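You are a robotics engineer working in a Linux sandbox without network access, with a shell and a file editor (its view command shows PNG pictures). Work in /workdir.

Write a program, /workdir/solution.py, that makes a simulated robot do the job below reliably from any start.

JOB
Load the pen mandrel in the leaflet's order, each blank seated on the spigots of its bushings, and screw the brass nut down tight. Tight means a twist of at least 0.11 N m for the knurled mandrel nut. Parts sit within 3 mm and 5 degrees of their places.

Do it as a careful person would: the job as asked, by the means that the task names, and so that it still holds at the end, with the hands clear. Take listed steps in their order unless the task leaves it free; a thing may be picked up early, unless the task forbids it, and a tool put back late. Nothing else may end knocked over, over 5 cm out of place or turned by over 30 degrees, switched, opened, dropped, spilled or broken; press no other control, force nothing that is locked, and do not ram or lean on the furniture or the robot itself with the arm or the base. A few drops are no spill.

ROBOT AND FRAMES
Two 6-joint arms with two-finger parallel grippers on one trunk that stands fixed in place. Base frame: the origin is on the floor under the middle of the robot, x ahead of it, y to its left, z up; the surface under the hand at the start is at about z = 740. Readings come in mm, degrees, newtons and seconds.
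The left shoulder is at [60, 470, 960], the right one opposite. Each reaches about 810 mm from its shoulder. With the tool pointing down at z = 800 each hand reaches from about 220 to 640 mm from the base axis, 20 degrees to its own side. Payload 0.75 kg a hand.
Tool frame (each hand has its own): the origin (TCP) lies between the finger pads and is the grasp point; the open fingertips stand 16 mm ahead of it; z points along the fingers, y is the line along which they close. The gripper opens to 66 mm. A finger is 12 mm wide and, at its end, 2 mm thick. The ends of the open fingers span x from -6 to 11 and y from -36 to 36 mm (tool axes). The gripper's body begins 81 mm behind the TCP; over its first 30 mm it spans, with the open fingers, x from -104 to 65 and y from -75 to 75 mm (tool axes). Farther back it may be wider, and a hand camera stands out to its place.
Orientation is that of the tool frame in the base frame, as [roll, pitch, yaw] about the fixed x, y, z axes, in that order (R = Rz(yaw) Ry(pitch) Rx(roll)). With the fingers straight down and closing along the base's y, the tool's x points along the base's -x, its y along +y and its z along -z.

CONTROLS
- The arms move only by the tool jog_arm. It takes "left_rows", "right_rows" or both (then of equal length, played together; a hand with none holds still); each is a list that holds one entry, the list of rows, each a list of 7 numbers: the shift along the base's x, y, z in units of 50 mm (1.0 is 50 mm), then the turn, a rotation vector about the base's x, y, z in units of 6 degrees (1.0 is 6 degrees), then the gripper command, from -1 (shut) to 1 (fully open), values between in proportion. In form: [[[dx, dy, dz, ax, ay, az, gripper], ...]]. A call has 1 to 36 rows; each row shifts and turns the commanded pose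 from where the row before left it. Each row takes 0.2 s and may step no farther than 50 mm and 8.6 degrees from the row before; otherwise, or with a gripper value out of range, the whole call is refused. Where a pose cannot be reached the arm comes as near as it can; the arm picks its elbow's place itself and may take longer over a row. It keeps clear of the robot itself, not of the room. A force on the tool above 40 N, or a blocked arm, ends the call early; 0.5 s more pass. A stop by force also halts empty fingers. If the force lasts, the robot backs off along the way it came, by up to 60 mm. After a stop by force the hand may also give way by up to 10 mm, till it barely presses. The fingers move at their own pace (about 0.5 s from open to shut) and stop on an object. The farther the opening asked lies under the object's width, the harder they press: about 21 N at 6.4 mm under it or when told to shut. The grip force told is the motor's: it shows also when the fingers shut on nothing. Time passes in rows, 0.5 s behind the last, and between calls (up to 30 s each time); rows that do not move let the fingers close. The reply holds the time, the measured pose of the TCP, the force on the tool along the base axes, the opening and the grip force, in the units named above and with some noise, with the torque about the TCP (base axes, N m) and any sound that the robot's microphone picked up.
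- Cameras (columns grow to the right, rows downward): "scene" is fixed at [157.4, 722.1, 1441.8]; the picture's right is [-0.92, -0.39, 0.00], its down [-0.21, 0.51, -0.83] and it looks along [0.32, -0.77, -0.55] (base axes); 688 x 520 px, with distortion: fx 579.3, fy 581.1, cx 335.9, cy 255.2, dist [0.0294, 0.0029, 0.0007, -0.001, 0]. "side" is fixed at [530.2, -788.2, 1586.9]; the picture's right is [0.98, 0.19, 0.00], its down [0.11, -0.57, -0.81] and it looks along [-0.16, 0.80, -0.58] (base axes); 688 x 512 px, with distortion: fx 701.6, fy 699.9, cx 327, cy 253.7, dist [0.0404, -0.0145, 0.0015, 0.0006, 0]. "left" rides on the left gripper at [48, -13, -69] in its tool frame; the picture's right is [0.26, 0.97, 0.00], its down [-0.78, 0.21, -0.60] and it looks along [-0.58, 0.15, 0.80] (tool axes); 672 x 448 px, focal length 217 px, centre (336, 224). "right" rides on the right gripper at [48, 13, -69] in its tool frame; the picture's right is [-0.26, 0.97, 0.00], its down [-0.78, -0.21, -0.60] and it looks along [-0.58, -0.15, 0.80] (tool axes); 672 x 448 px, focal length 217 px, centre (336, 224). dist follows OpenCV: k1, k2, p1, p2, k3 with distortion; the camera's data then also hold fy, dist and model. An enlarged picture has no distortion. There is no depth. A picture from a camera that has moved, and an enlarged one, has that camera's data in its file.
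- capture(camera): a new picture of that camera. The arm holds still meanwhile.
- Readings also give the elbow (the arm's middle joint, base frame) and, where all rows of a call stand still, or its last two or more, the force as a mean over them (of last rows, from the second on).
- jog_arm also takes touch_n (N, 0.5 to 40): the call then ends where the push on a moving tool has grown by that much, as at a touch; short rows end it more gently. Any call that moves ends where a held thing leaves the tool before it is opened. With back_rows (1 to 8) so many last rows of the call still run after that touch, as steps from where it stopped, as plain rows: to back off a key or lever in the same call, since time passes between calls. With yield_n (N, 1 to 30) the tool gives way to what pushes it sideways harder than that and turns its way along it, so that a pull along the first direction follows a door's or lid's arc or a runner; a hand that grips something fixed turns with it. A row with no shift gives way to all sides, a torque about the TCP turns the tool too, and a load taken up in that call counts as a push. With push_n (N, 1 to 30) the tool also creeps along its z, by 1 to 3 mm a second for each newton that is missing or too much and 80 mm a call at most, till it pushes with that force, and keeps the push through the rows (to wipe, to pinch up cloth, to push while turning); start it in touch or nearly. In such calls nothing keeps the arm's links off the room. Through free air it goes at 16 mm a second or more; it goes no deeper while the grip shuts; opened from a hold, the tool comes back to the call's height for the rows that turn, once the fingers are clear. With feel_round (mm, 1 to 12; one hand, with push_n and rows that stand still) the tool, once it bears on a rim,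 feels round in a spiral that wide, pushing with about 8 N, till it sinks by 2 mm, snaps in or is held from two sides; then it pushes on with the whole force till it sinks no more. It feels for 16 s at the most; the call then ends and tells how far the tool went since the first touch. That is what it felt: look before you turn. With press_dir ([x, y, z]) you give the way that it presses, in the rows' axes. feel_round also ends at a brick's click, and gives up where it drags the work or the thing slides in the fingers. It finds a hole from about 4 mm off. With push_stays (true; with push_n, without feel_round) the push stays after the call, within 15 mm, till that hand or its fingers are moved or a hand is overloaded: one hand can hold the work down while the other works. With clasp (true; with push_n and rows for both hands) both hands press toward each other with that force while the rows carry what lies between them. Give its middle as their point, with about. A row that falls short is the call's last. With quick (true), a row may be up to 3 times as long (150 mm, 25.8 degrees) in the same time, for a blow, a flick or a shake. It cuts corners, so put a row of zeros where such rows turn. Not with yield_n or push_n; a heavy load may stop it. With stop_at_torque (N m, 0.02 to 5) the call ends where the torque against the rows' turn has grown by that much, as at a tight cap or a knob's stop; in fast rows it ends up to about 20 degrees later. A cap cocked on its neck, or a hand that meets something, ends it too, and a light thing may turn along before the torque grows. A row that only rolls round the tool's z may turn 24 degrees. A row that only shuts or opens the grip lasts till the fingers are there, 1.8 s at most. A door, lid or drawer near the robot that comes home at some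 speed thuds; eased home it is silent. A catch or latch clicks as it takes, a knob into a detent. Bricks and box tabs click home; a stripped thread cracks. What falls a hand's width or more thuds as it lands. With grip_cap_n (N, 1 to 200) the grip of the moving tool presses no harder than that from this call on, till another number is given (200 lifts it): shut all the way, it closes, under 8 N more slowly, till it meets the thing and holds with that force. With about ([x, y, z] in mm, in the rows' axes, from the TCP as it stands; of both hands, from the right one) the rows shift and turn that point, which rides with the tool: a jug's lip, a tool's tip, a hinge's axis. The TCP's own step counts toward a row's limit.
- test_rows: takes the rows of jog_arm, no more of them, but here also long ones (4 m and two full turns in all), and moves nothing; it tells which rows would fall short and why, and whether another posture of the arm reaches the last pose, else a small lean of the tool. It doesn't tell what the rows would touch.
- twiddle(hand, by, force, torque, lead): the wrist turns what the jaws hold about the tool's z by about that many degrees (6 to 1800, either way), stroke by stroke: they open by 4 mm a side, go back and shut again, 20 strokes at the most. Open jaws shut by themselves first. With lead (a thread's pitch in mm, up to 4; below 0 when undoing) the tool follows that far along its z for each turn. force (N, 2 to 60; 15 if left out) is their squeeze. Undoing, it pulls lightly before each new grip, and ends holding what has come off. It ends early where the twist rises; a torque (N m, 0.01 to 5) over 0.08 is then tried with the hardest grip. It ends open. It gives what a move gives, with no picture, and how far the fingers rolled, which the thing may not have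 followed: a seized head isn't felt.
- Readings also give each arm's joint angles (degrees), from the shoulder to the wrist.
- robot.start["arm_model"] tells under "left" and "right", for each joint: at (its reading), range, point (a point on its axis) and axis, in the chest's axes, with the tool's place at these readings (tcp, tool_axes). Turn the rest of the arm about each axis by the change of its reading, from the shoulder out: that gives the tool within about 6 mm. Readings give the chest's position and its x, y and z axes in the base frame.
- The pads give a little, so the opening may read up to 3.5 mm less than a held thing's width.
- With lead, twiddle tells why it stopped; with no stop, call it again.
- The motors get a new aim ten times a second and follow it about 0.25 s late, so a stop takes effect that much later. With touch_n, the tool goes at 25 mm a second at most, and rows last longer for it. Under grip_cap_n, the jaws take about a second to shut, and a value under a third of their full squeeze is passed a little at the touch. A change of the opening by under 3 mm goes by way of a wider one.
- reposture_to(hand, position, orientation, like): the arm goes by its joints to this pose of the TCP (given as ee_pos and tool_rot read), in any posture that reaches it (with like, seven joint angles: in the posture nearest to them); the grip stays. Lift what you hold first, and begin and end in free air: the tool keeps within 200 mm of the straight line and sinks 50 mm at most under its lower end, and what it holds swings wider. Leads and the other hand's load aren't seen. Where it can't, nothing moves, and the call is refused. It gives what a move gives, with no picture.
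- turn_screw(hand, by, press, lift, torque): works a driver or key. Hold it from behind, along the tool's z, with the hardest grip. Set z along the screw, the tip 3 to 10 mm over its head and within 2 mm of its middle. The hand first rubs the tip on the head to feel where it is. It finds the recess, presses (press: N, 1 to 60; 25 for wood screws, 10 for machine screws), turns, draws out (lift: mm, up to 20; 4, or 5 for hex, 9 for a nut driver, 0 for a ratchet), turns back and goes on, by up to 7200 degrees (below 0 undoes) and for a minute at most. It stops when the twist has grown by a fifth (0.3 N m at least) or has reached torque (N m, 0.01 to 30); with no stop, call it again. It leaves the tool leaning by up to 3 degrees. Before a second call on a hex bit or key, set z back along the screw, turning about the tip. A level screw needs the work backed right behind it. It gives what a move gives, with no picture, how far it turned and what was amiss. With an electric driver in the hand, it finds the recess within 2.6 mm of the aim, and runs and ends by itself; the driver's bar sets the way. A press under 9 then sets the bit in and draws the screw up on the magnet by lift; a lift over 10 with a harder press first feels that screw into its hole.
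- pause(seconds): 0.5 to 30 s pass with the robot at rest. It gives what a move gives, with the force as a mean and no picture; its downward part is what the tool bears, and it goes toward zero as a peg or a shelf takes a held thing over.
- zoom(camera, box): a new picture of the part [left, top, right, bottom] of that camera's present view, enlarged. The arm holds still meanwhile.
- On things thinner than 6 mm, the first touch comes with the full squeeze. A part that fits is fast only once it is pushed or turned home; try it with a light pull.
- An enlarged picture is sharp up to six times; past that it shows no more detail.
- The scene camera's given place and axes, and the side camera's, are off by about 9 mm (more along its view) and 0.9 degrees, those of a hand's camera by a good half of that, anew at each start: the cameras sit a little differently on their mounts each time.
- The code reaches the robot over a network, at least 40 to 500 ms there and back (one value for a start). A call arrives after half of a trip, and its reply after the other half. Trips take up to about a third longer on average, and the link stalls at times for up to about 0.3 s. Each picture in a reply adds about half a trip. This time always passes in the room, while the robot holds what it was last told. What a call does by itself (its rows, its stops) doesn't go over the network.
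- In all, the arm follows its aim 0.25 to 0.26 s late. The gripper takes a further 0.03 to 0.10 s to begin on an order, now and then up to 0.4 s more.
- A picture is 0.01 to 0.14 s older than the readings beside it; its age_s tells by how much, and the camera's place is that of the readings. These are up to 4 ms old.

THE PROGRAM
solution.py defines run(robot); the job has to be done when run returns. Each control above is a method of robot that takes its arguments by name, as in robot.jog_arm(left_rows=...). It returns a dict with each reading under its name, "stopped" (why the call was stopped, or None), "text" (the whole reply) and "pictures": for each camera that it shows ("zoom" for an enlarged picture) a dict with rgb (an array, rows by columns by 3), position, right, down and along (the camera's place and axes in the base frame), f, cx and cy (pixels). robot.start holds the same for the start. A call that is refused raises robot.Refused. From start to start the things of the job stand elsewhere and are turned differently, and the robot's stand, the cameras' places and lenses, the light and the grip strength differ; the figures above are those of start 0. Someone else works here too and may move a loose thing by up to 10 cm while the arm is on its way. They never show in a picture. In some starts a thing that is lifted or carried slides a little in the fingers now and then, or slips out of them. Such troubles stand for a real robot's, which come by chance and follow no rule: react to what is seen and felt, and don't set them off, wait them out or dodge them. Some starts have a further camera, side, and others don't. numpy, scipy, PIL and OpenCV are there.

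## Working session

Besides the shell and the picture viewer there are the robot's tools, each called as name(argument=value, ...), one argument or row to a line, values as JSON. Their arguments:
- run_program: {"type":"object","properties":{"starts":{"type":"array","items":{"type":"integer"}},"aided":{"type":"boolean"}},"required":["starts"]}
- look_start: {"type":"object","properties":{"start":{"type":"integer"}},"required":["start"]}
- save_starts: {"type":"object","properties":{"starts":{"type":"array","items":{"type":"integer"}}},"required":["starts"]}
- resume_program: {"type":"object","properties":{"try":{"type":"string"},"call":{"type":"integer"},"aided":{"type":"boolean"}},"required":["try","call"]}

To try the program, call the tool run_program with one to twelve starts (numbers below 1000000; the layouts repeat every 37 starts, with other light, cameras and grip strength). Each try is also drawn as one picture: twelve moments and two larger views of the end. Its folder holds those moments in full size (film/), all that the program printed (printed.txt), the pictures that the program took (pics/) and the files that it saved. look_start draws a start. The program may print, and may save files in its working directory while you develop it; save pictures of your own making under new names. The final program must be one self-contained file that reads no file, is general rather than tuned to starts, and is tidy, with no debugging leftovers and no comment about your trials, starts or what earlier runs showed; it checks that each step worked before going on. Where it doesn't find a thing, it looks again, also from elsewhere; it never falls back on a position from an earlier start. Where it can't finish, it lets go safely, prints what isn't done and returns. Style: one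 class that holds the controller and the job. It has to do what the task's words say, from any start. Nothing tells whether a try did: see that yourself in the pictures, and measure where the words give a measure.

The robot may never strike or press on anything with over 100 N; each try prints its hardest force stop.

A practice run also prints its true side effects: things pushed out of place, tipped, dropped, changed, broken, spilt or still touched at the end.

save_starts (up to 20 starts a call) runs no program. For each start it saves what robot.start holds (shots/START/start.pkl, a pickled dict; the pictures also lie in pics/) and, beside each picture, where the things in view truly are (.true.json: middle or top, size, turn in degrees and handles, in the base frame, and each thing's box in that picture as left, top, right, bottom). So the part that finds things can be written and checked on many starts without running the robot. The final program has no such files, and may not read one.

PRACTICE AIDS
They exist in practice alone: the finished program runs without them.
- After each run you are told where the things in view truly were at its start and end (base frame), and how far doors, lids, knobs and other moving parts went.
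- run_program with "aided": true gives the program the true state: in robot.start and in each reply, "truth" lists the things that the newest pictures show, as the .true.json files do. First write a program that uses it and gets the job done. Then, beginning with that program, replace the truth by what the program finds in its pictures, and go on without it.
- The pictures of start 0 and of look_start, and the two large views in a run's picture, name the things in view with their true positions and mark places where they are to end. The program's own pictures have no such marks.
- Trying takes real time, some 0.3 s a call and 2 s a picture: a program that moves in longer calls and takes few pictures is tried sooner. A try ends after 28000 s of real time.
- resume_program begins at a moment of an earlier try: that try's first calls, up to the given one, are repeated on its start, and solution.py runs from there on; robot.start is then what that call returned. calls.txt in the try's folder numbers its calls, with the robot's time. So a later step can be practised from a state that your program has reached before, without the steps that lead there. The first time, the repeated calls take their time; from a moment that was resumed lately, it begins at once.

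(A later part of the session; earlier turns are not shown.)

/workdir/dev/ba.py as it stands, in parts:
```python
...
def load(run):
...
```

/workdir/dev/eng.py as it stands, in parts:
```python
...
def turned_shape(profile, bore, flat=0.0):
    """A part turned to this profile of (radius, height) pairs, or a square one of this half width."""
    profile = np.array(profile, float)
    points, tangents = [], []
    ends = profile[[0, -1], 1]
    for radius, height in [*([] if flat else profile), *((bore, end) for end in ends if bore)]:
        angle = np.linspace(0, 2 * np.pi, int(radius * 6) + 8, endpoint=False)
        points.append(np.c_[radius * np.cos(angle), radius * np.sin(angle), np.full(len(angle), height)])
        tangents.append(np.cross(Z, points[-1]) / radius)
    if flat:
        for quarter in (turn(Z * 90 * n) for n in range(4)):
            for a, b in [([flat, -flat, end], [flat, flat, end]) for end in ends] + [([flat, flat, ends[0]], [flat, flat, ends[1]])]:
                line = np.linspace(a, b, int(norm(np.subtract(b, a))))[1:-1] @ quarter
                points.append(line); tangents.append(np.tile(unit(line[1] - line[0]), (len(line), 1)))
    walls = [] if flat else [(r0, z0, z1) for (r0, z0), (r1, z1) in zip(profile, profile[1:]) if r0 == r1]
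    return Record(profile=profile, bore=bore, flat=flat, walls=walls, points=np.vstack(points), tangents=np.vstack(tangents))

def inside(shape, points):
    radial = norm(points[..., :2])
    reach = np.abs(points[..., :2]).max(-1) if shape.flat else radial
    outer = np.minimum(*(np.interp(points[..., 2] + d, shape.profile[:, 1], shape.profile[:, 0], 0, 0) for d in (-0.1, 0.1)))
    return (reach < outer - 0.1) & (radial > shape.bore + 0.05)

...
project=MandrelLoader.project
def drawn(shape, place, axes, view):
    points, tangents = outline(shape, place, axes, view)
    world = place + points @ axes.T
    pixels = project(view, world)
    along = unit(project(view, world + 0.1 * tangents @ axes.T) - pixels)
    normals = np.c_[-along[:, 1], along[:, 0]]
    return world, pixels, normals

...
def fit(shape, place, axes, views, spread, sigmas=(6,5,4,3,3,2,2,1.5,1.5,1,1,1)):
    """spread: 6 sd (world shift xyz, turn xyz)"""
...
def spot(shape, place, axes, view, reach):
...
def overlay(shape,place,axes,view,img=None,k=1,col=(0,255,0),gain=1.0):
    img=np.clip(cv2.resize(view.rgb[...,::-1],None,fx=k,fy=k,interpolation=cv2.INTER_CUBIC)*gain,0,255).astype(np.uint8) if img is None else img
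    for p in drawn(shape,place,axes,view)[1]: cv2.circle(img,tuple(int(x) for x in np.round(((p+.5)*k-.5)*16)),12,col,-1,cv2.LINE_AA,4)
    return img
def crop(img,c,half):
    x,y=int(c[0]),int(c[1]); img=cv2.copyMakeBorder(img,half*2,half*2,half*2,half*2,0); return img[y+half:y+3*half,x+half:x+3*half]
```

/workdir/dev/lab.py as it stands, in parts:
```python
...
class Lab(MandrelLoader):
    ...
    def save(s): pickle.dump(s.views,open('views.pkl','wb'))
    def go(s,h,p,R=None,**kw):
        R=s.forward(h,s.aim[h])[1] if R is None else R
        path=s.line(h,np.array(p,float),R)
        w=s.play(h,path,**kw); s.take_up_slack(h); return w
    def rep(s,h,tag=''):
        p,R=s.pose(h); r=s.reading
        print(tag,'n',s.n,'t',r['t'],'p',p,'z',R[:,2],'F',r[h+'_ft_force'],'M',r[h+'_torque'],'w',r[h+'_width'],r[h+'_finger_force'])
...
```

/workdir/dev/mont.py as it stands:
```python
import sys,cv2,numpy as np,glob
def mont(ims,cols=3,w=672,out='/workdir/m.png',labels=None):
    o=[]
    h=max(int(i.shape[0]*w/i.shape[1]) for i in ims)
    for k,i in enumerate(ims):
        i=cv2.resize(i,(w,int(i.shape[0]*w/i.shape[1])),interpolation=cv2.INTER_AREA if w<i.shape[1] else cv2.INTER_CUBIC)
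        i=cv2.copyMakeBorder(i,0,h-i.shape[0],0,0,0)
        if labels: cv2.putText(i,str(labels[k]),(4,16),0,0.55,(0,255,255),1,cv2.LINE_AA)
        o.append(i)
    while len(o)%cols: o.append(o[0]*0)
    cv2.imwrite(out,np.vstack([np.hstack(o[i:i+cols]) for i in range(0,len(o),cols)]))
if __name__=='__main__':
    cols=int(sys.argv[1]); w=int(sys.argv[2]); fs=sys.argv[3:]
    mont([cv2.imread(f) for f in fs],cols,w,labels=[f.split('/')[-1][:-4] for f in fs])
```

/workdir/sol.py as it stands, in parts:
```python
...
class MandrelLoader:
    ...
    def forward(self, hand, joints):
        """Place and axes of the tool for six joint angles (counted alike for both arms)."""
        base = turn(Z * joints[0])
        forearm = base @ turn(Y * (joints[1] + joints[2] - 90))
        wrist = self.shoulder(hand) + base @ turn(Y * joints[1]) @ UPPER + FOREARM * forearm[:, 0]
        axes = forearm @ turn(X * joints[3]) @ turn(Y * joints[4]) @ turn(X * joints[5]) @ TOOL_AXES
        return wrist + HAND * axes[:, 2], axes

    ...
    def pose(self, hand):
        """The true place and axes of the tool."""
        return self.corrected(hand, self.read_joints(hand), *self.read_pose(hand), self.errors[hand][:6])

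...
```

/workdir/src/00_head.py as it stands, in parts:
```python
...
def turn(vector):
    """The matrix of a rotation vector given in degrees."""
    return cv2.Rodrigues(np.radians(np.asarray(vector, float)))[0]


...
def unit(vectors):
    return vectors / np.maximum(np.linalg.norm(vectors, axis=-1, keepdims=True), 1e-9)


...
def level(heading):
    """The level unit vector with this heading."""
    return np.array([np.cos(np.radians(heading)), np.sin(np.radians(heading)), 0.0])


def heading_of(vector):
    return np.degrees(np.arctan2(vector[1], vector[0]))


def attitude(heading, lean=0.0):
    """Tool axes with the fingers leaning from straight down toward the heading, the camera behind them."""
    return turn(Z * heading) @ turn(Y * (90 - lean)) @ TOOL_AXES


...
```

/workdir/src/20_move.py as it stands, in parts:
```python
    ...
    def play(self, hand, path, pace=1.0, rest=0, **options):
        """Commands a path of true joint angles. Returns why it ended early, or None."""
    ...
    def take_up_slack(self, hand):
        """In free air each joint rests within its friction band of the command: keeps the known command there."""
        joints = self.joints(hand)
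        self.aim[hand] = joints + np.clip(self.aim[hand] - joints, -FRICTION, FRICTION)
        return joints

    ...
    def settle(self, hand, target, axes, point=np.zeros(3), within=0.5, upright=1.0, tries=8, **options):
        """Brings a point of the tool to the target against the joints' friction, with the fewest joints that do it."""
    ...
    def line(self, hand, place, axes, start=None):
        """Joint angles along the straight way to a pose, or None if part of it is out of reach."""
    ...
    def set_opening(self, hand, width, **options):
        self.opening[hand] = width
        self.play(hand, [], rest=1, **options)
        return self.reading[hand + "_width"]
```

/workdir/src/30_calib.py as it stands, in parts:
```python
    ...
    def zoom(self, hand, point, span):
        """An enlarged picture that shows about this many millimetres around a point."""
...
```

View /workdir/m.png

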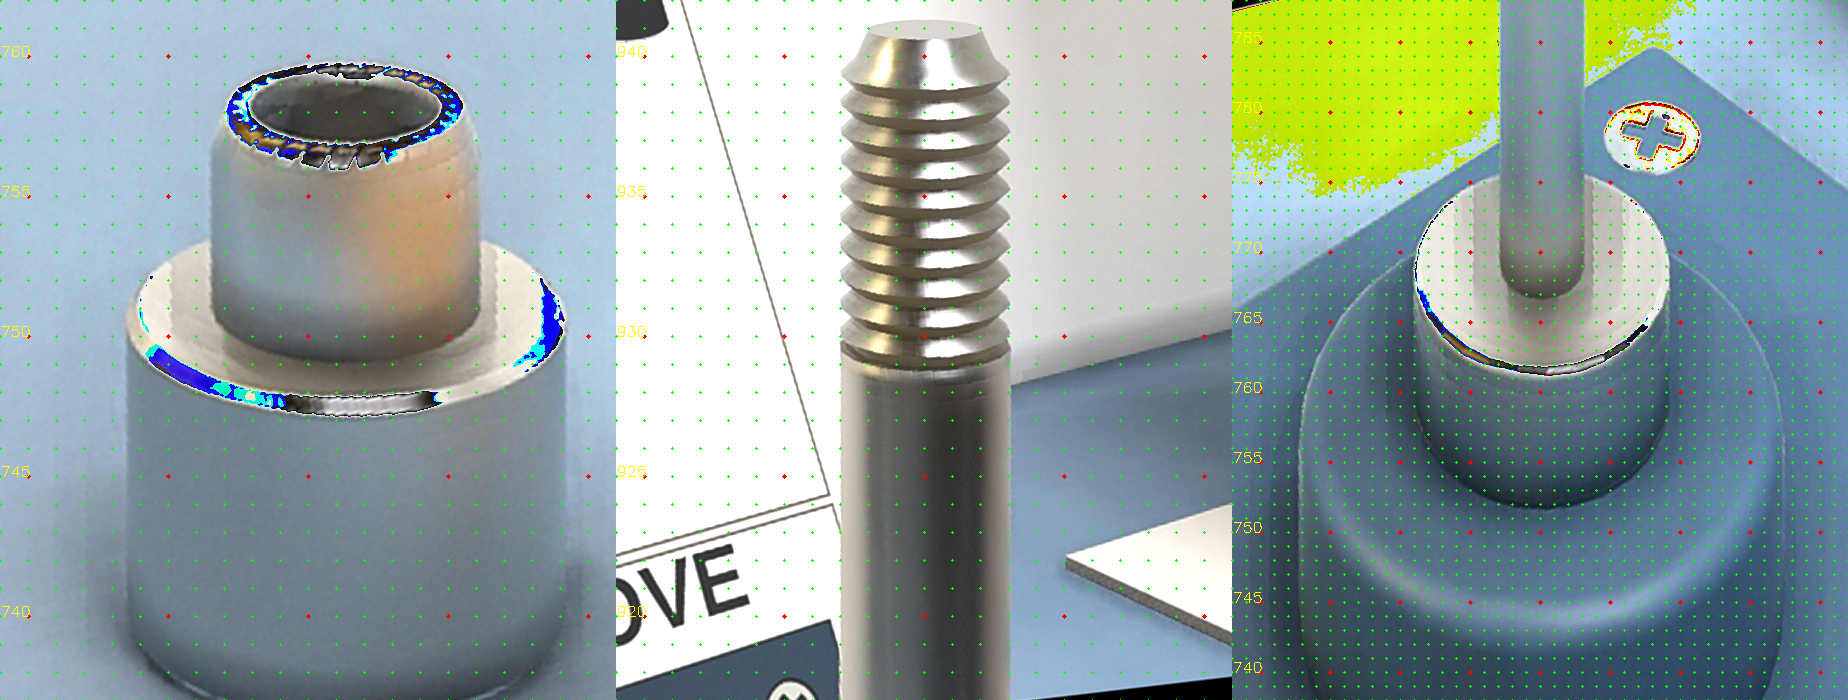

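```bash
cd /workdir
python3 - <<'EOF'
s=open('/workdir/dev/eng.py').read()
s=s.replace("for radius, height in [*([] if flat else profile), *((bore, end) for end in ends if bore)]:","mouths = [(bore + 0.5, end) for end in ends] + [(bore, end - np.sign(end) * 0.5) for end in ends]\n    for radius, height in [*([] if flat else profile), *(mouths if bore else [])]:")
s=s.replace("(radial > shape.bore + 0.05)","(radial > shape.bore + 0.05 + np.clip(np.abs(points[..., 2]) - shape.profile[-1, 1] + 0.5, 0, 0.5) * (shape.bore > 0))")
s=s.replace("interpolation=cv2.INTER_CUBIC)*gain","interpolation=cv2.INTER_CUBIC)*float(gain)")
s+='''
SH=dict(
 sp=turned_shape([(7.15,-7),(7.5,-6.65),(7.5,6.65),(7.15,7)],3.3),
 eb=turned_shape([(7.4,-9),(7.8,-8.6),(7.8,1.6),(7.4,2),(4.8,2),(4.8,7.5),(4.2,9)],3.3),
 mb=turned_shape([(4.2,-12.5),(4.8,-11),(4.8,-5.5),(7.4,-5.5),(7.8,-5.1),(7.8,5.1),(7.4,5.5),(4.8,5.5),(4.8,11),(4.2,12.5)],3.3),
 wa=turned_shape([(10.1,-2.5),(10.5,-2.1),(10.5,2.1),(10.1,2.5)],3.3),
 nut=turned_shape([(11.9,-3),(11.9,7.2),(11.4,8)],2.9),
 ye=turned_shape([(10,-22),(10,22)],5.2,9.95),
 pu=turned_shape([(10,-26),(10,26)],5.2,9.95),
 rod=turned_shape([(3,-45),(3,-12),(3,-1.5),(2,0)],0),
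 collar=turned_shape([(9,-9),(9,-.4),(8.6,0),(3,0),(3,40)],0))
'''
open('/workdir/dev/eng.py','w').write(s)
EOF
cat > dev/t4.py <<'EOF'
from eng import *
from mont import mont
import pickle,time
V=pickle.load(open('/workdir/runs/011_start12/views.pkl','rb'))
U=pickle.load(open('/workdir/runs/007_start12/views.pkl','rb'))
I=np.eye(3); F=turn(X*180); ims=[]
def t(k,vs,p,R=I,show=1,spread=[3,3,3,.3,.3,5]):
    print(k,p)
    for i,v in enumerate(vs):
        p1,s=spot(SH[k],np.array(p,float),R,v,4); q,r,s,sd=fit(SH[k],p1,R,[v],spread); print('   ',q,q-p,round(s,2),sd[:3])
        if i>=len(vs)-show: ims.append(crop(overlay(SH[k],q,r,v,k=2,gain=1.5),project(v,q)*2,280))
t('sp',[U[i] for i in (22,23,24)],[237,337,747],show=0)
t('sp',[U[i] for i in (26,27)],U[26].pose[0]-3*Z,show=2,spread=[3,3,3,3,3,5])
t('eb',[U[18],U[19],V[0],V[1],V[2]],[440,340,749])
t('eb',[V[12],V[13]],[407,-30,767],F)
t('mb',V[16:19],[344,54,752.5])
t('wa',V[14:16],[311,-30,768.5],show=0)
t('nut',[V[10],V[11],V[19]],[403,-112,748],show=0)
t('ye',[U[20],U[21]],[328,208,762],turn(Z*137),show=0)
t('rod',[U[0],U[3],U[6],U[9],U[26],U[27]]+V[5:10],[400,119,941],show=3)
t('collar',[U[1],U[4],U[7],U[10]]+V[3:5],[400,119,768],show=2)
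mont(ims,5,350)
EOF
cd dev; python3 t4.py
```

```text
sp [237, 337, 747]
    [237.83 335.93 747.54] [ 0.83 -1.07  0.54] 0.9 [0.17 0.02 0.28]
    [238.11 336.07 747.89] [ 1.11 -0.93  0.89] 0.88 [0.09 0.02 0.2 ]
    [238.29 336.17 747.37] [ 1.29 -0.83  0.37] 0.88 [0.09 0.02 0.15]
sp [402.97 121.32 973.6 ]
    [406.16 119.84 964.5 ] [ 3.19 -1.48 -9.11] 0.56 [0.08 0.04 0.14]
    [408.3 119.4 962. ] [  5.33  -1.91 -11.6 ] 0.45 [0.12 0.07 0.19]
eb [440, 340, 749]
    [440.24 340.12 749.86] [0.24 0.12 0.86] 0.66 [0.19 0.04 0.32]
    [441.05 339.74 750.48] [ 1.05 -0.26  1.48] 0.67 [0.09 0.02 0.2 ]
    [440.71 339.46 749.94] [ 0.71 -0.54  0.94] 0.67 [0.13 0.05 0.25]
    [439.65 338.75 751.59] [-0.35 -1.25  2.59] 0.52 [0.2  0.06 0.17]
    [438.93 338.02 750.36] [-1.07 -1.98  1.36] 0.57 [0.22 0.06 0.1 ]
eb [407, -30, 767]
    [407.23 -30.77 767.33] [ 0.23 -0.77  0.33] 0.75 [0.1  0.11 0.26]
    [407.38 -31.15 767.51] [ 0.38 -1.15  0.51] 0.8 [0.14 0.17 0.19]
mb [344, 54, 752.5]
    [345.26  53.67 750.98] [ 1.26 -0.33 -1.52] 0.64 [0.12 0.2  0.36]
    [344.89  52.23 752.8 ] [ 0.89 -1.77  0.3 ] 0.67 [0.1  0.17 0.18]
    [344.73  53.23 751.74] [ 0.73 -0.77 -0.76] 0.65 [0.07 0.12 0.18]
wa [311, -30, 768.5]
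    [310.93 -31.32 769.37] [-0.07 -1.32  0.87] 0.92 [0.13 0.19 0.23]
    [311.07 -30.95 769.77] [ 0.07 -0.95  1.27] 0.87 [0.08 0.09 0.23]
nut [403, -112, 748]
    [ 403.8  -112.22  747.79] [ 0.8  -0.22 -0.21] 0.7 [0.07 0.08 0.25]
    [ 403.63 -113.04  748.82] [ 0.63 -1.04  0.82] 0.71 [0.03 0.07 0.13]
    [ 403.08 -111.28  748.18] [0.08 0.72 0.18] 0.8 [0.22 0.11 0.22]
ye [328, 208, 762]
    [329.62 206.65 761.69] [ 1.62 -1.35 -0.31] 0.88 [0.04 0.11 0.22]
    [330.59 206.97 762.46] [ 2.59 -1.03  0.46] 0.84 [0.03 0.06 0.15]
rod [400, 119, 941]
    [401.08 117.57 938.77] [ 1.08 -1.43 -2.23] 0.72 [0.46 0.47 0.39]
    [398.97 119.13 940.54] [-1.03  0.13 -0.46] 0.69 [0.7  0.05 0.4 ]
    [399.23 118.28 939.8 ] [-0.77 -0.72 -1.2 ] 0.71 [0.06 0.61 0.42]
    [399.28 119.55 939.81] [-0.72  0.55 -1.19] 0.86 [0.17 0.12 0.5 ]
    [399.56 119.19 939.28] [-0.44  0.19 -1.72] 0.32 [0.25 0.16 0.75]
    [399.27 119.6  939.01] [-0.73  0.6  -1.99] 0.76 [0.24 0.16 0.73]
    [405.96 113.41 944.87] [ 5.96 -5.59  3.87] 0.36 [0.76 0.67 0.27]
    [403.96 115.26 942.33] [ 3.96 -3.74  1.33] 0.32 [0.44 0.37 0.1 ]
    [401.6  117.68 940.68] [ 1.6  -1.32 -0.32] 0.3 [0.26 0.2  0.07]
    [400.17 118.78 939.81] [ 0.17 -0.22 -1.19] 0.74 [0.32 0.25 0.32]
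    [399.41 119.4  939.33] [-0.59  0.4  -1.67] 0.91 [0.21 0.14 0.41]
collar [400, 119, 768]
    [398.85 120.02 771.4 ] [-1.15  1.02  3.4 ] 0.71 [0.27 0.28 0.77]
    [398.7  118.88 771.19] [-1.3  -0.12  3.19] 0.76 [0.42 0.04 0.89]
    [399.44 117.7  765.2 ] [-0.56 -1.3  -2.8 ] 0.77 [0.05 0.45 0.97]
    [399.16 119.48 767.18] [-0.84  0.48 -0.82] 0.8 [0.12 0.09 0.99]
    [397.97 120.83 771.63] [-2.03  1.83  3.63] 0.7 [0.33 0.28 0.37]
    [397.94 120.63 771.85] [-2.06  1.63  3.85] 0.63 [0.28 0.24 0.31]
```

View /workdir/m.png

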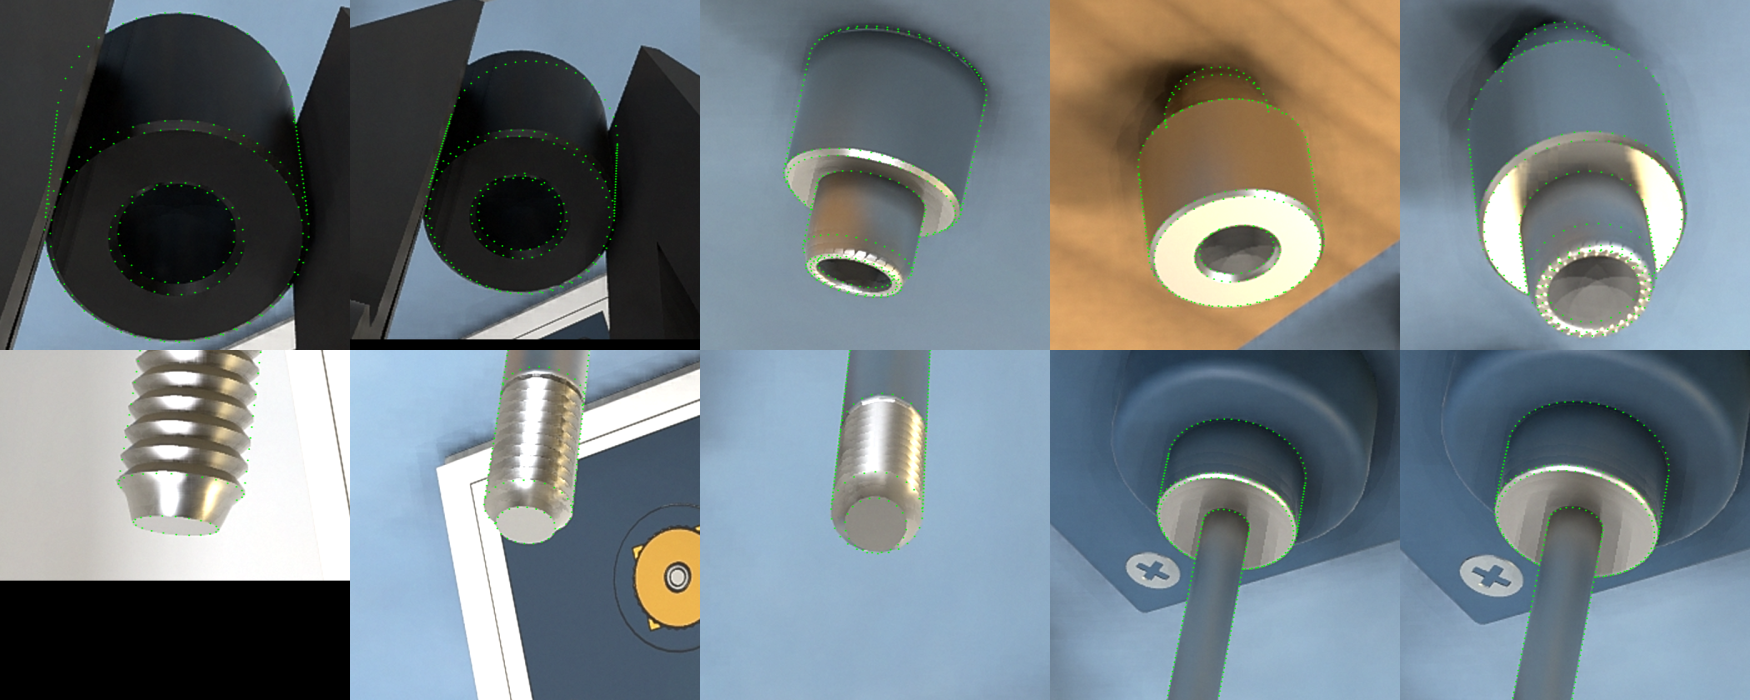

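```bash
cd /workdir/dev && cat > t5.py <<'EOF'
from eng import *
from mont import mont
import pickle,time
U=pickle.load(open('/workdir/runs/007_start12/views.pkl','rb'))
ims=[]
for i in (11,12,13,15):
    v=U[i]; im=(np.clip(v.rgb[...,::-1]/255.*2.0,0,1)**0.6*255).astype(np.uint8); k=1.4
    im=cv2.resize(im,None,fx=k,fy=k,interpolation=cv2.INTER_CUBIC)
    p,R=v.pose
    for s in (-1,1):
        for x,z in [(-.5,16),(9,16),(-11.5,-35),(-17,-57),(22,-42),(26,-56),(0,0)]:
            q=project(v,p+R@np.array([x,1.4+s*v.width/2,z]))
            cv2.circle(im,tuple(int(a) for a in q*k),3,(0,255,0),-1)
    ims.append(im); print((v.place-p)@R)
mont(ims,2,940)
EOF
python3 t5.py
```

```text
[ 46.48 -13.09 -71.64]
[ 46.86 -12.87 -71.27]
[ 46.76 -12.8  -71.47]
[ 46.88 -13.01 -71.34]
```

View /workdir/m.png

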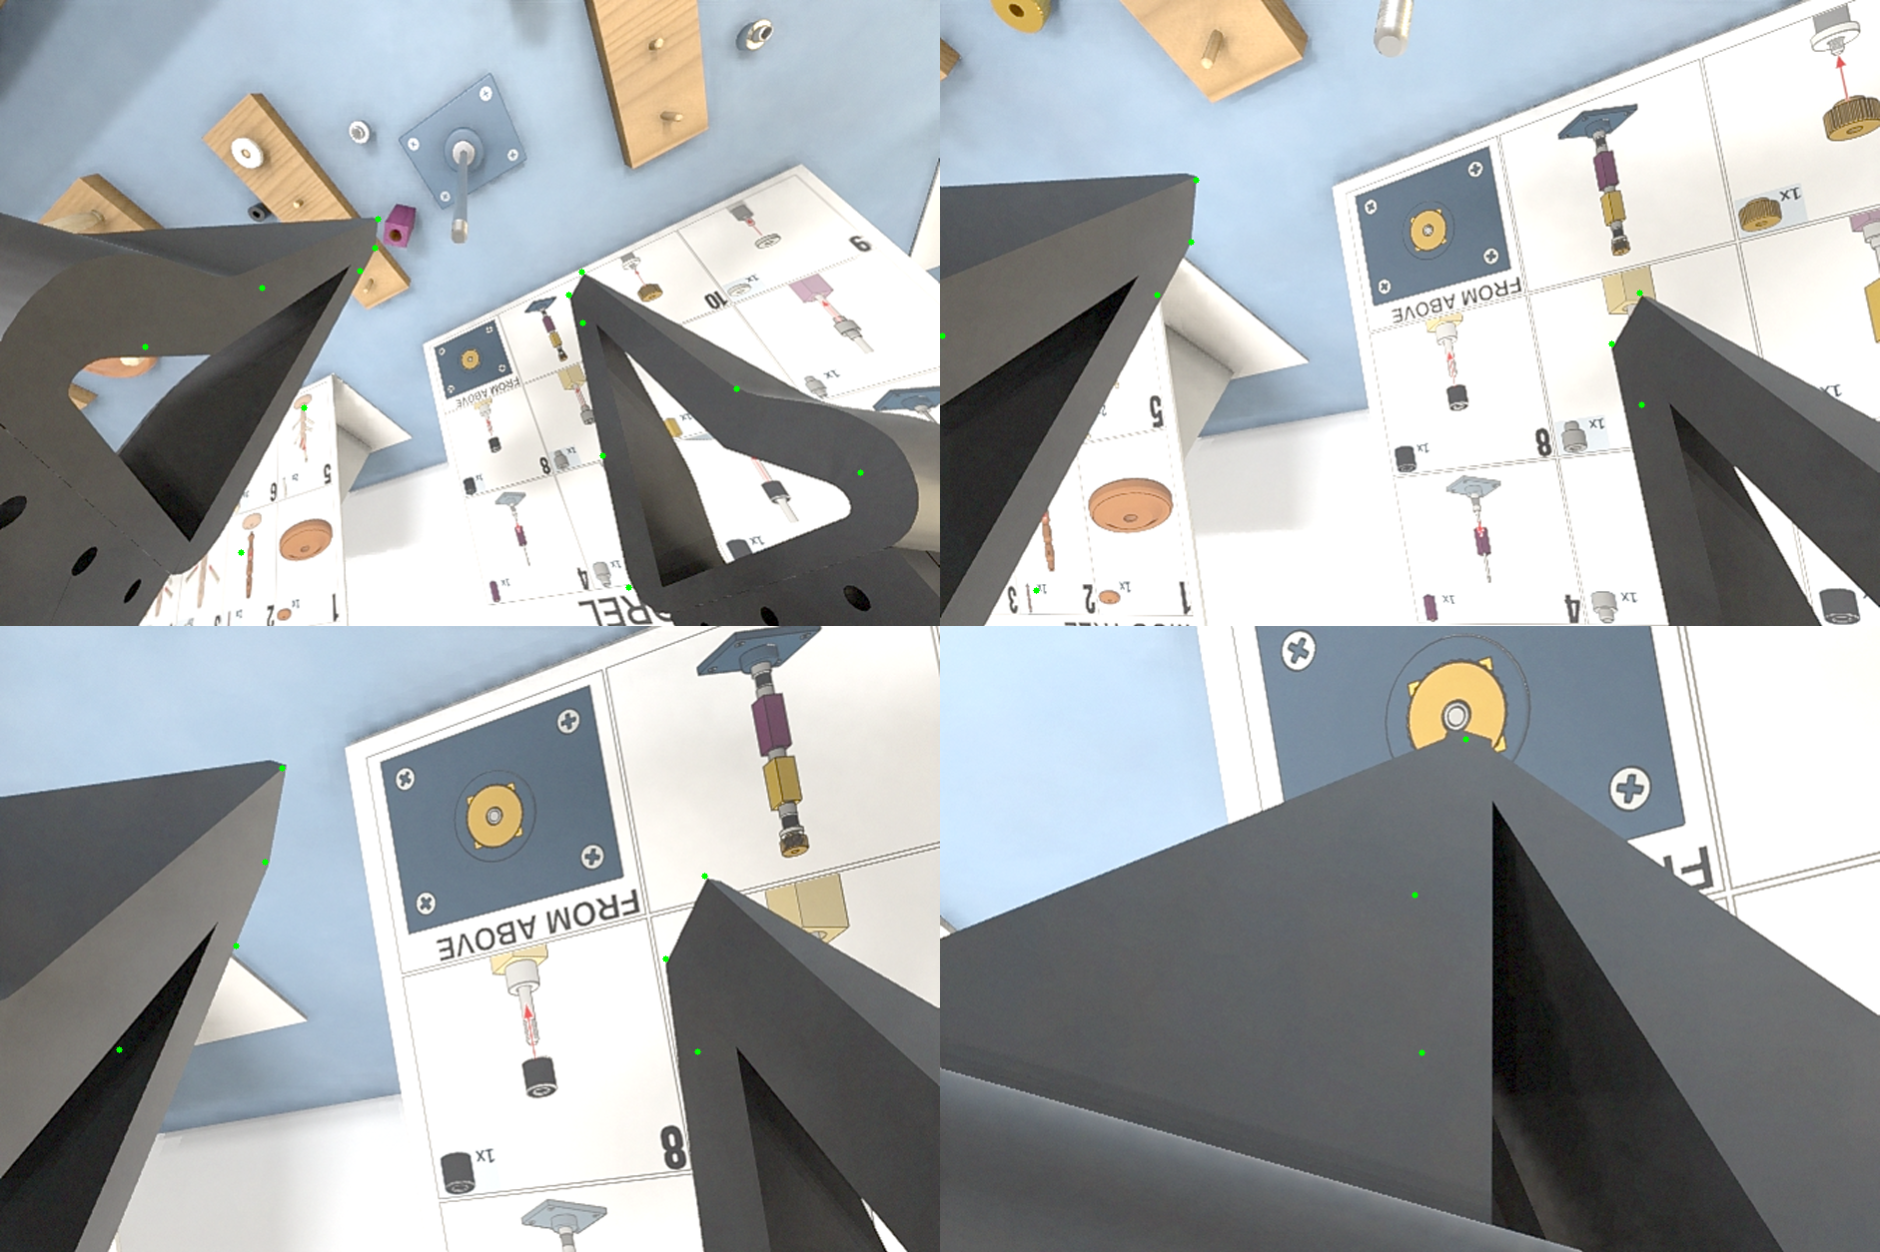

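```bash
cd /workdir && python3 - <<'EOF'
s=open('/workdir/dev/eng.py').read()
s=s.replace("""    world = place + points @ axes.T
    pixels = project(view, world)
""","""    world = place + points @ axes.T
    free = ~behind_fingers(view, world)
    world, tangents = world[free], tangents[free]
    pixels = project(view, world)
""")
s=s.replace("def drawn(","""FINGER = np.array([[0, -1, 0, 0.8], [0, 1, 0.6, 13.5], [-1, 0, 0.22, 5.5], [1, 0, 0.23, 14.2], [0, 0, 1, 17.5]])
def behind_fingers(view, points):
    place, axes = view.pose
    hidden = np.zeros(len(points), bool)
    for side in (-1, 1):
        a, b = (((p - place) @ axes * [1, side, 1] - Y * view.width / 2) @ FINGER[:, :3].T - FINGER[:, 3] for p in (points, view.place))
        cross = a / (a - b + 1e-9)
        hidden |= np.where(a > 0, np.where(b > 0, 9, cross), 0).max(1) < np.where((a <= 0) & (b > 0), cross, 1).min(1)
    return hidden

def drawn(""")
s+='''
def find(shape, place, axes, view, spread, reach=5, depths=(-6,-3,0,3,6)):
    out=[]
    for d in depths:
        p,s=spot(shape,place+d*unit(place-view.place),axes,view,reach)
        out.append((s,p))
    out.sort(key=lambda o:-o[0])
    return max((fit(shape,p,axes,[view],spread) for s,p in out[:2]),key=lambda o:o[2])
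'''
open('/workdir/dev/eng.py','w').write(s)
EOF
cat > dev/t4.py <<'EOF'
from eng import *
from mont import mont
import pickle,time
U=pickle.load(open('/workdir/runs/007_start12/views.pkl','rb'))
ims=[]
for i in (25,26,27):
    v=U[i]; p,R=v.pose
    q,r,s,sd=find(SH['sp'],p-4*Z,np.eye(3),v,[3,3,3,2,2,1]); print((q-p)@R,r[:,2]@R,s,sd)
    ims.append(crop(overlay(SH['sp'],q,r,v,k=2,gain=2.5),project(v,q)*2,340))
mont(ims,3,450)
EOF
cd dev; python3 t4.py
```

```text
[-3.69  1.03 12.27] [ 0.01  0.01 -1.  ] 0.8041626675878418 [0.28 0.12 0.48 0.68 0.37 1.  ]
[-3.75  1.34 12.61] [ 0.    0.01 -1.  ] 0.7537495489660511 [0.25 0.09 0.41 0.56 0.55 1.  ]
[-3.78  1.39 12.56] [ 0.01  0.01 -1.  ] 0.7725750020478201 [0.32 0.11 0.54 0.72 0.71 1.  ]
```

View /workdir/m.png

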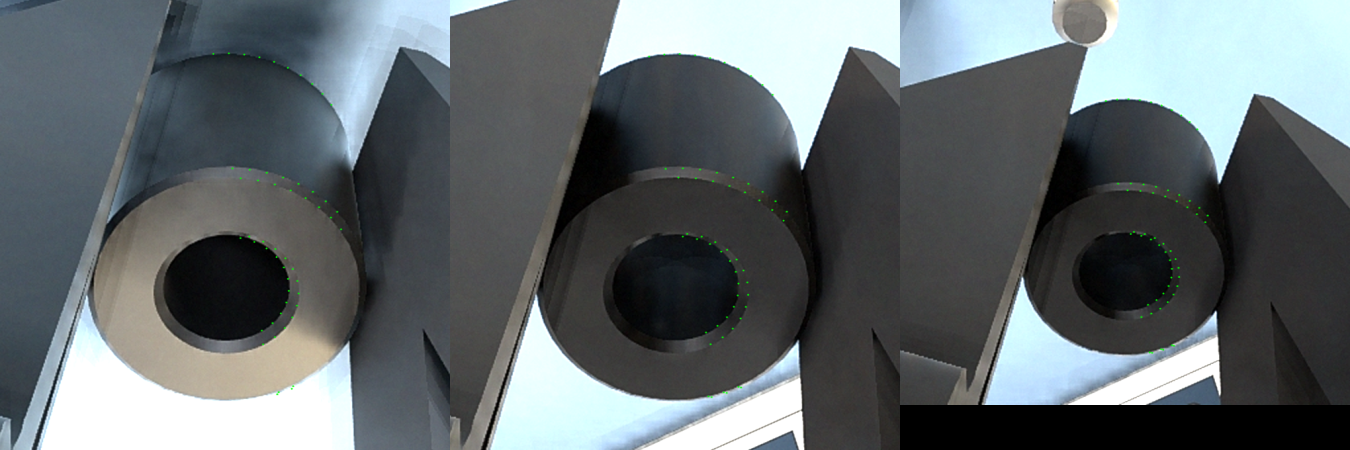

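```bash
cd /workdir && cat > solution.py <<'EOF'
import sys; sys.path.insert(0,'/workdir/dev')
from lab import *
def run(robot):
    m=Lab(robot,'/workdir/runs/006_start12/errors.pkl')
    m.go('right',[330,-250,1100],attitude(90,20)); m.go('right',[330,-170,1100],attitude(90,55),rest=3)
    h='left'
    def shot(tag,span=200):
        p,R=m.pose(h); v=m.zoom('right',p-50*R[:,2],span); v.other=(p,R,m.reading['left_width']); print(len(m.views)-1,tag,(v.place-p)@R)
    m.go(h,[330,150,1100],attitude(-90,20)); m.go(h,[330,70,1080],attitude(-90,80),rest=3); shot('front')
    m.set_opening(h,15); shot('front15',120); m.set_opening(h,66)
    m.go(h,[330,70,1040],attitude(-90,5),rest=3); shot('x-');
    m.go(h,[330,70,1040],attitude(0,0),rest=3); shot('y');
    m.go(h,[330,70,1040],attitude(70,0),rest=3); shot('x+');
    m.set_opening(h,15); shot('x+15',120)
    m.save()
EOF
```

```text
(no output)
```

run_program(
  starts=[12],
)

```text
start 12: the program ran to its end; ended at 31 s after 16 calls; force stops 0; side effects: none; picture: runs/012_start12/film.png
truly, at the start (base frame, mm): black spacer middle [237.0, 337.0, 747.0], turned 49.0 degrees; end bushing middle [440.0, 340.0, 749.0], turned 84.0 degrees; purple pen blank middle [420.0, 39.0, 766.0], turned -43.0 degrees; middle bushing middle [344.0, 54.0, 752.0], turned -23.0 degrees; yellow pen blank middle [328.0, 208.0, 762.0], turned 137.0 degrees; end bushing middle [407.0, -30.0, 767.0], turned -90.0 degrees; black spacer middle [346.0, -78.0, 747.0], turned -5.0 degrees; nylon washer middle [311.0, -30.0, 768.0], turned -90.0 degrees; knurled mandrel nut middle [403.0, -112.0, 748.0], turned -109.0 degrees; maple peg middle [273.0, -203.0, 784.0], turned -90.0 degrees; maple peg middle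 [328.0, -203.0, 784.0], turned -90.0 degrees; maple peg middle [383.0, -203.0, 784.0], turned -90.0 degrees; right peg board middle [383.0, -30.0, 760.0], turned -90.0 degrees; left peg board middle [383.0, 270.0, 760.0], turned -90.0 degrees; maple peg middle [273.0, -257.0, 784.0], turned -90.0 degrees; maple peg middle [328.0, -257.0, 784.0], turned -90.0 degrees
truly, at the end (base frame, mm): black spacer middle [237.0, 337.0, 747.0], turned 49.0 degrees; end bushing middle [440.0, 340.0, 749.0], turned 84.0 degrees; purple pen blank middle [420.0, 39.0, 766.0], turned -43.0 degrees; middle bushing middle [344.0, 54.0, 752.0], turned -23.0 degrees; yellow pen blank middle [328.0, 208.0, 762.0], turned 137.0 degrees; end bushing middle [407.0, -30.0, 767.0], turned -90.0 degrees; black spacer middle [346.0, -78.0, 747.0], turned -5.0 degrees; nylon washer middle [311.0, -30.0, 768.0], turned -90.0 degrees; knurled mandrel nut middle [403.0, -112.0, 748.0], turned -109.0 degrees; right peg board middle [383.0, -30.0, 760.0], turned -90.0 degrees; maple peg middle [328.0, -203.0, 784.0], turned -90.0 degrees; maple peg middle [383.0, -203.0, 784.0], turned -90.0 degrees; maple peg middle [273.0, -203.0, 784.0], turned -90.0 degrees; maple peg middle [328.0, -257.0, 784.0], turned -90.0 degrees; maple peg middle [383.0, -257.0, 784.0], turned -90.0 degrees; maple peg middle [273.0, -257.0, 784.0], turned -90.0 degrees
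0 front [-71.69 -23.46 317.88]
1 front15 [-74.88 -19.93 317.58]
2 x- [-334.13  -15.14  -37.9 ]
3 y [  11.77 -325.58  -72.92]
4 x+ [ 309.3  -100.46  -72.68]
5 x+15 [308.91 -99.77 -72.04]
```

```bash
cd /workdir/dev && cat > t6.py <<'EOF'
from eng import *
from mont import mont
import pickle
V=pickle.load(open('/workdir/runs/012_start12/views.pkl','rb'))
ims=[]
def rect(v,a,b,ra,rb,off,k=3.2):
    p,R,w=v.other
    u,t=np.meshgrid(np.arange(ra[0]*k,ra[1]*k)/k,np.arange(rb[0]*k,rb[1]*k)/k)
    L=u[...,None]*a+t[...,None]*b+off
    im=cv2.remap(v.rgb[...,::-1],project(v,p+L@R.T).astype(np.float32),None,cv2.INTER_CUBIC)
    im=(np.clip(im/255.*2.5,0,1)**0.6*255).astype(np.uint8)
    for x in range(ra[0],ra[1],10):
        for y in range(rb[0],rb[1],10): cv2.circle(im,(int((x-ra[0])*k),int((y-rb[0])*k)),3 if x==0 and y==0 else 2 if x%50==0 and y%50==0 else 1,(0,0,255) if x%50==0 and y%50==0 else (0,255,0),-1)
    return im
ims=[rect(V[0],X,Y,(-120,80),(-90,90),-81*Z),rect(V[1],X,Y,(-50,50),(-40,50),0*Z,6.4),rect(V[2],Y,Z,(-100,100),(-150,30),0*X),rect(V[3],X,Z,(-120,80),(-150,30),0*Y),rect(V[4],Y,Z,(-100,100),(-150,30),0*X),rect(V[5],Y,Z,(-50,50),(-70,20),5*X,6.4)]
mont(ims,3,640)
EOF
python3 t6.py
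```

```text
(no output)
```

View /workdir/m.png

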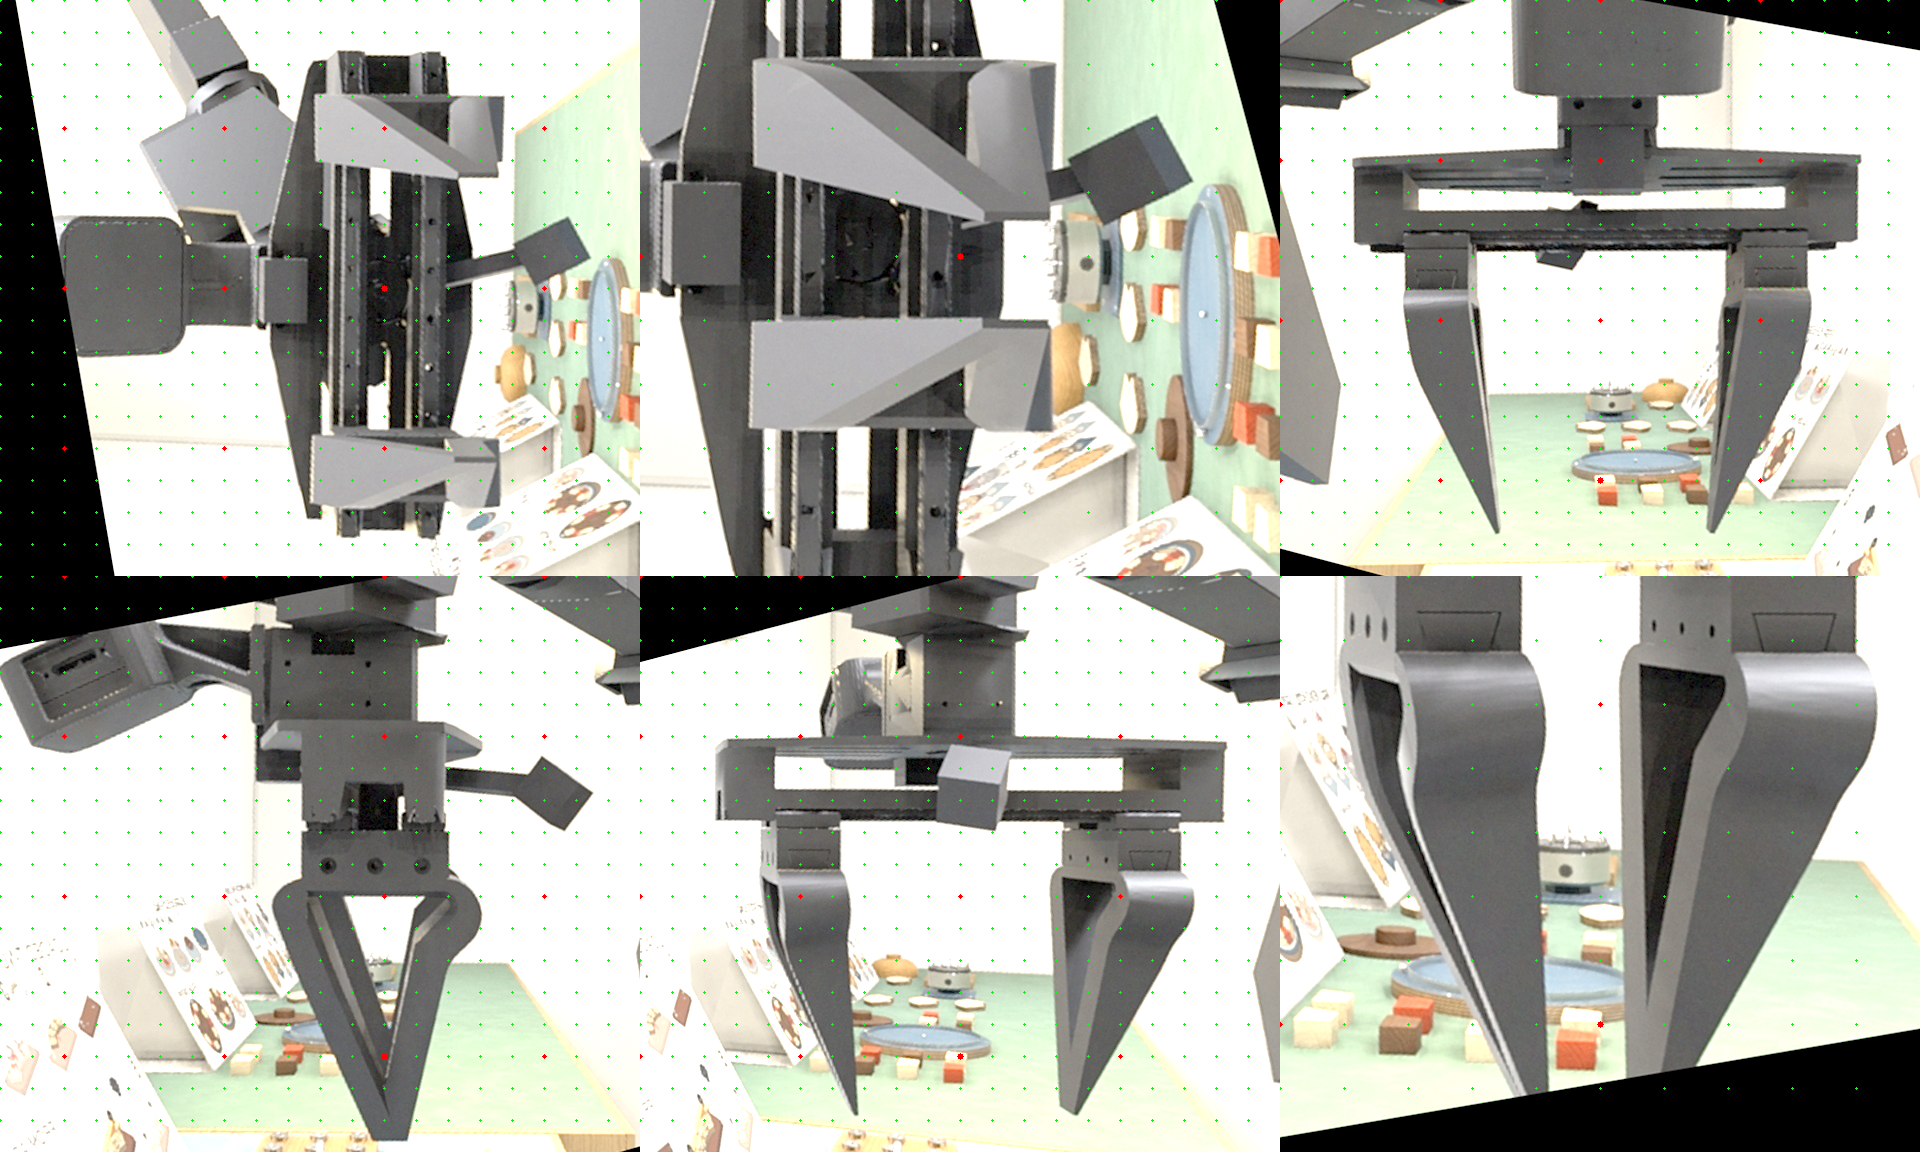

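```bash
cd /workdir
python3 - <<'EOF'
s=open('/workdir/dev/eng.py').read()
import re
s=re.sub(r"FINGER = .*","FINGER = np.array([[0, -1, -0.085, -2.0], [0, 1, 0.45, 10.5], [-1, 0, 0.43, 10.5], [1, 0, 0.32, 13.5], [0, 0, 1, 17], [0, 0, -1, 55]])",s)
open('/workdir/dev/eng.py','w').write(s)
EOF
cd dev; python3 t4.py; cd ..
cat > solution.py <<'EOF'
import sys; sys.path.insert(0,'/workdir/dev')
from lab import *
from eng import *
def run(robot):
    m=Lab(robot,'/workdir/runs/006_start12/errors.pkl'); h='left'; m.opening[h]=0
    p,R=m.pose(h); m.rep(h,'start')
    v=m.zoom(h,p-20*Z,50)
    q,r,s,sd=find(SH['sp'],p+R@np.array([-3.7,1.3,12.5]),np.eye(3),v,[3,3,3,2,2,1]); hold=(q-7*r[:,2]-p)@R; print('hold',hold,s)
    tip,_,s,sd=find(SH['rod'],np.array([399.3,119.4,939.5]),np.eye(3),v,[1,1,1,.1,.1,1],3,(0,)); print('tip',tip,s)
    d=level(heading_of(-R[:,0])); t=np.cross(Z,d)
    def now(): p,R=m.pose(h); return p+R@hold-tip
    for off in [(0,0),(1,0),(0,1),(-1.5,0),(0,-1.5),(2,0),(0,2.5)]:
        goal=tip+off[0]*d+off[1]*t+5*Z
        m.go(h,goal-R@hold+6*Z,R,pace=.5); 
        e=m.settle(h,goal,R,hold,within=.4,upright=2,tries=5)
        a=now(); log=[]
        for k in range(5):
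            p,r=m.forward(h,m.aim[h]); w=m.play(h,m.line(h,p-4*Z,r),pace=.03)
            b=now(); log.append('%4.1f %4.1f %5.1f F%s'%(b@d,b@t,b[2],np.round(m.reading['left_ft_force'])))
            if w: print(w); break
        print(off,'at %4.1f %4.1f %4.1f'%(a@d,a@t,a[2]),' | '.join(log))
        p,r=m.pose(h); v=m.zoom(h,p-15*Z,40); q,rr,s,sd=find(SH['sp'],p+r@hold+7*Z,np.eye(3),v,[2,2,2,2,2,1],2,(0,)); 
        hold=(q-7*rr[:,2]-p)@r; print('    hold',hold,rr[:,2],round(s,2))
        p,r=m.forward(h,m.aim[h]); m.play(h,m.line(h,p+32*Z,r),pace=.1); m.take_up_slack(h)
    m.save()
EOF
```

```text
[-3.74  1.1  12.37] [ 0.   -0.01 -1.  ] 0.6037436029054648 [0.09 0.03 0.14 0.27 0.22 1.  ]
[-3.51  1.17 12.14] [ 0.01  0.   -1.  ] 0.5712679684153696 [0.09 0.05 0.15 0.26 0.26 1.  ]
[-4.73  2.28 13.75] [ 0.02 -0.1  -0.99] 0.45523410691267213 [0.14 0.1  0.25 0.37 0.34 1.  ]
```

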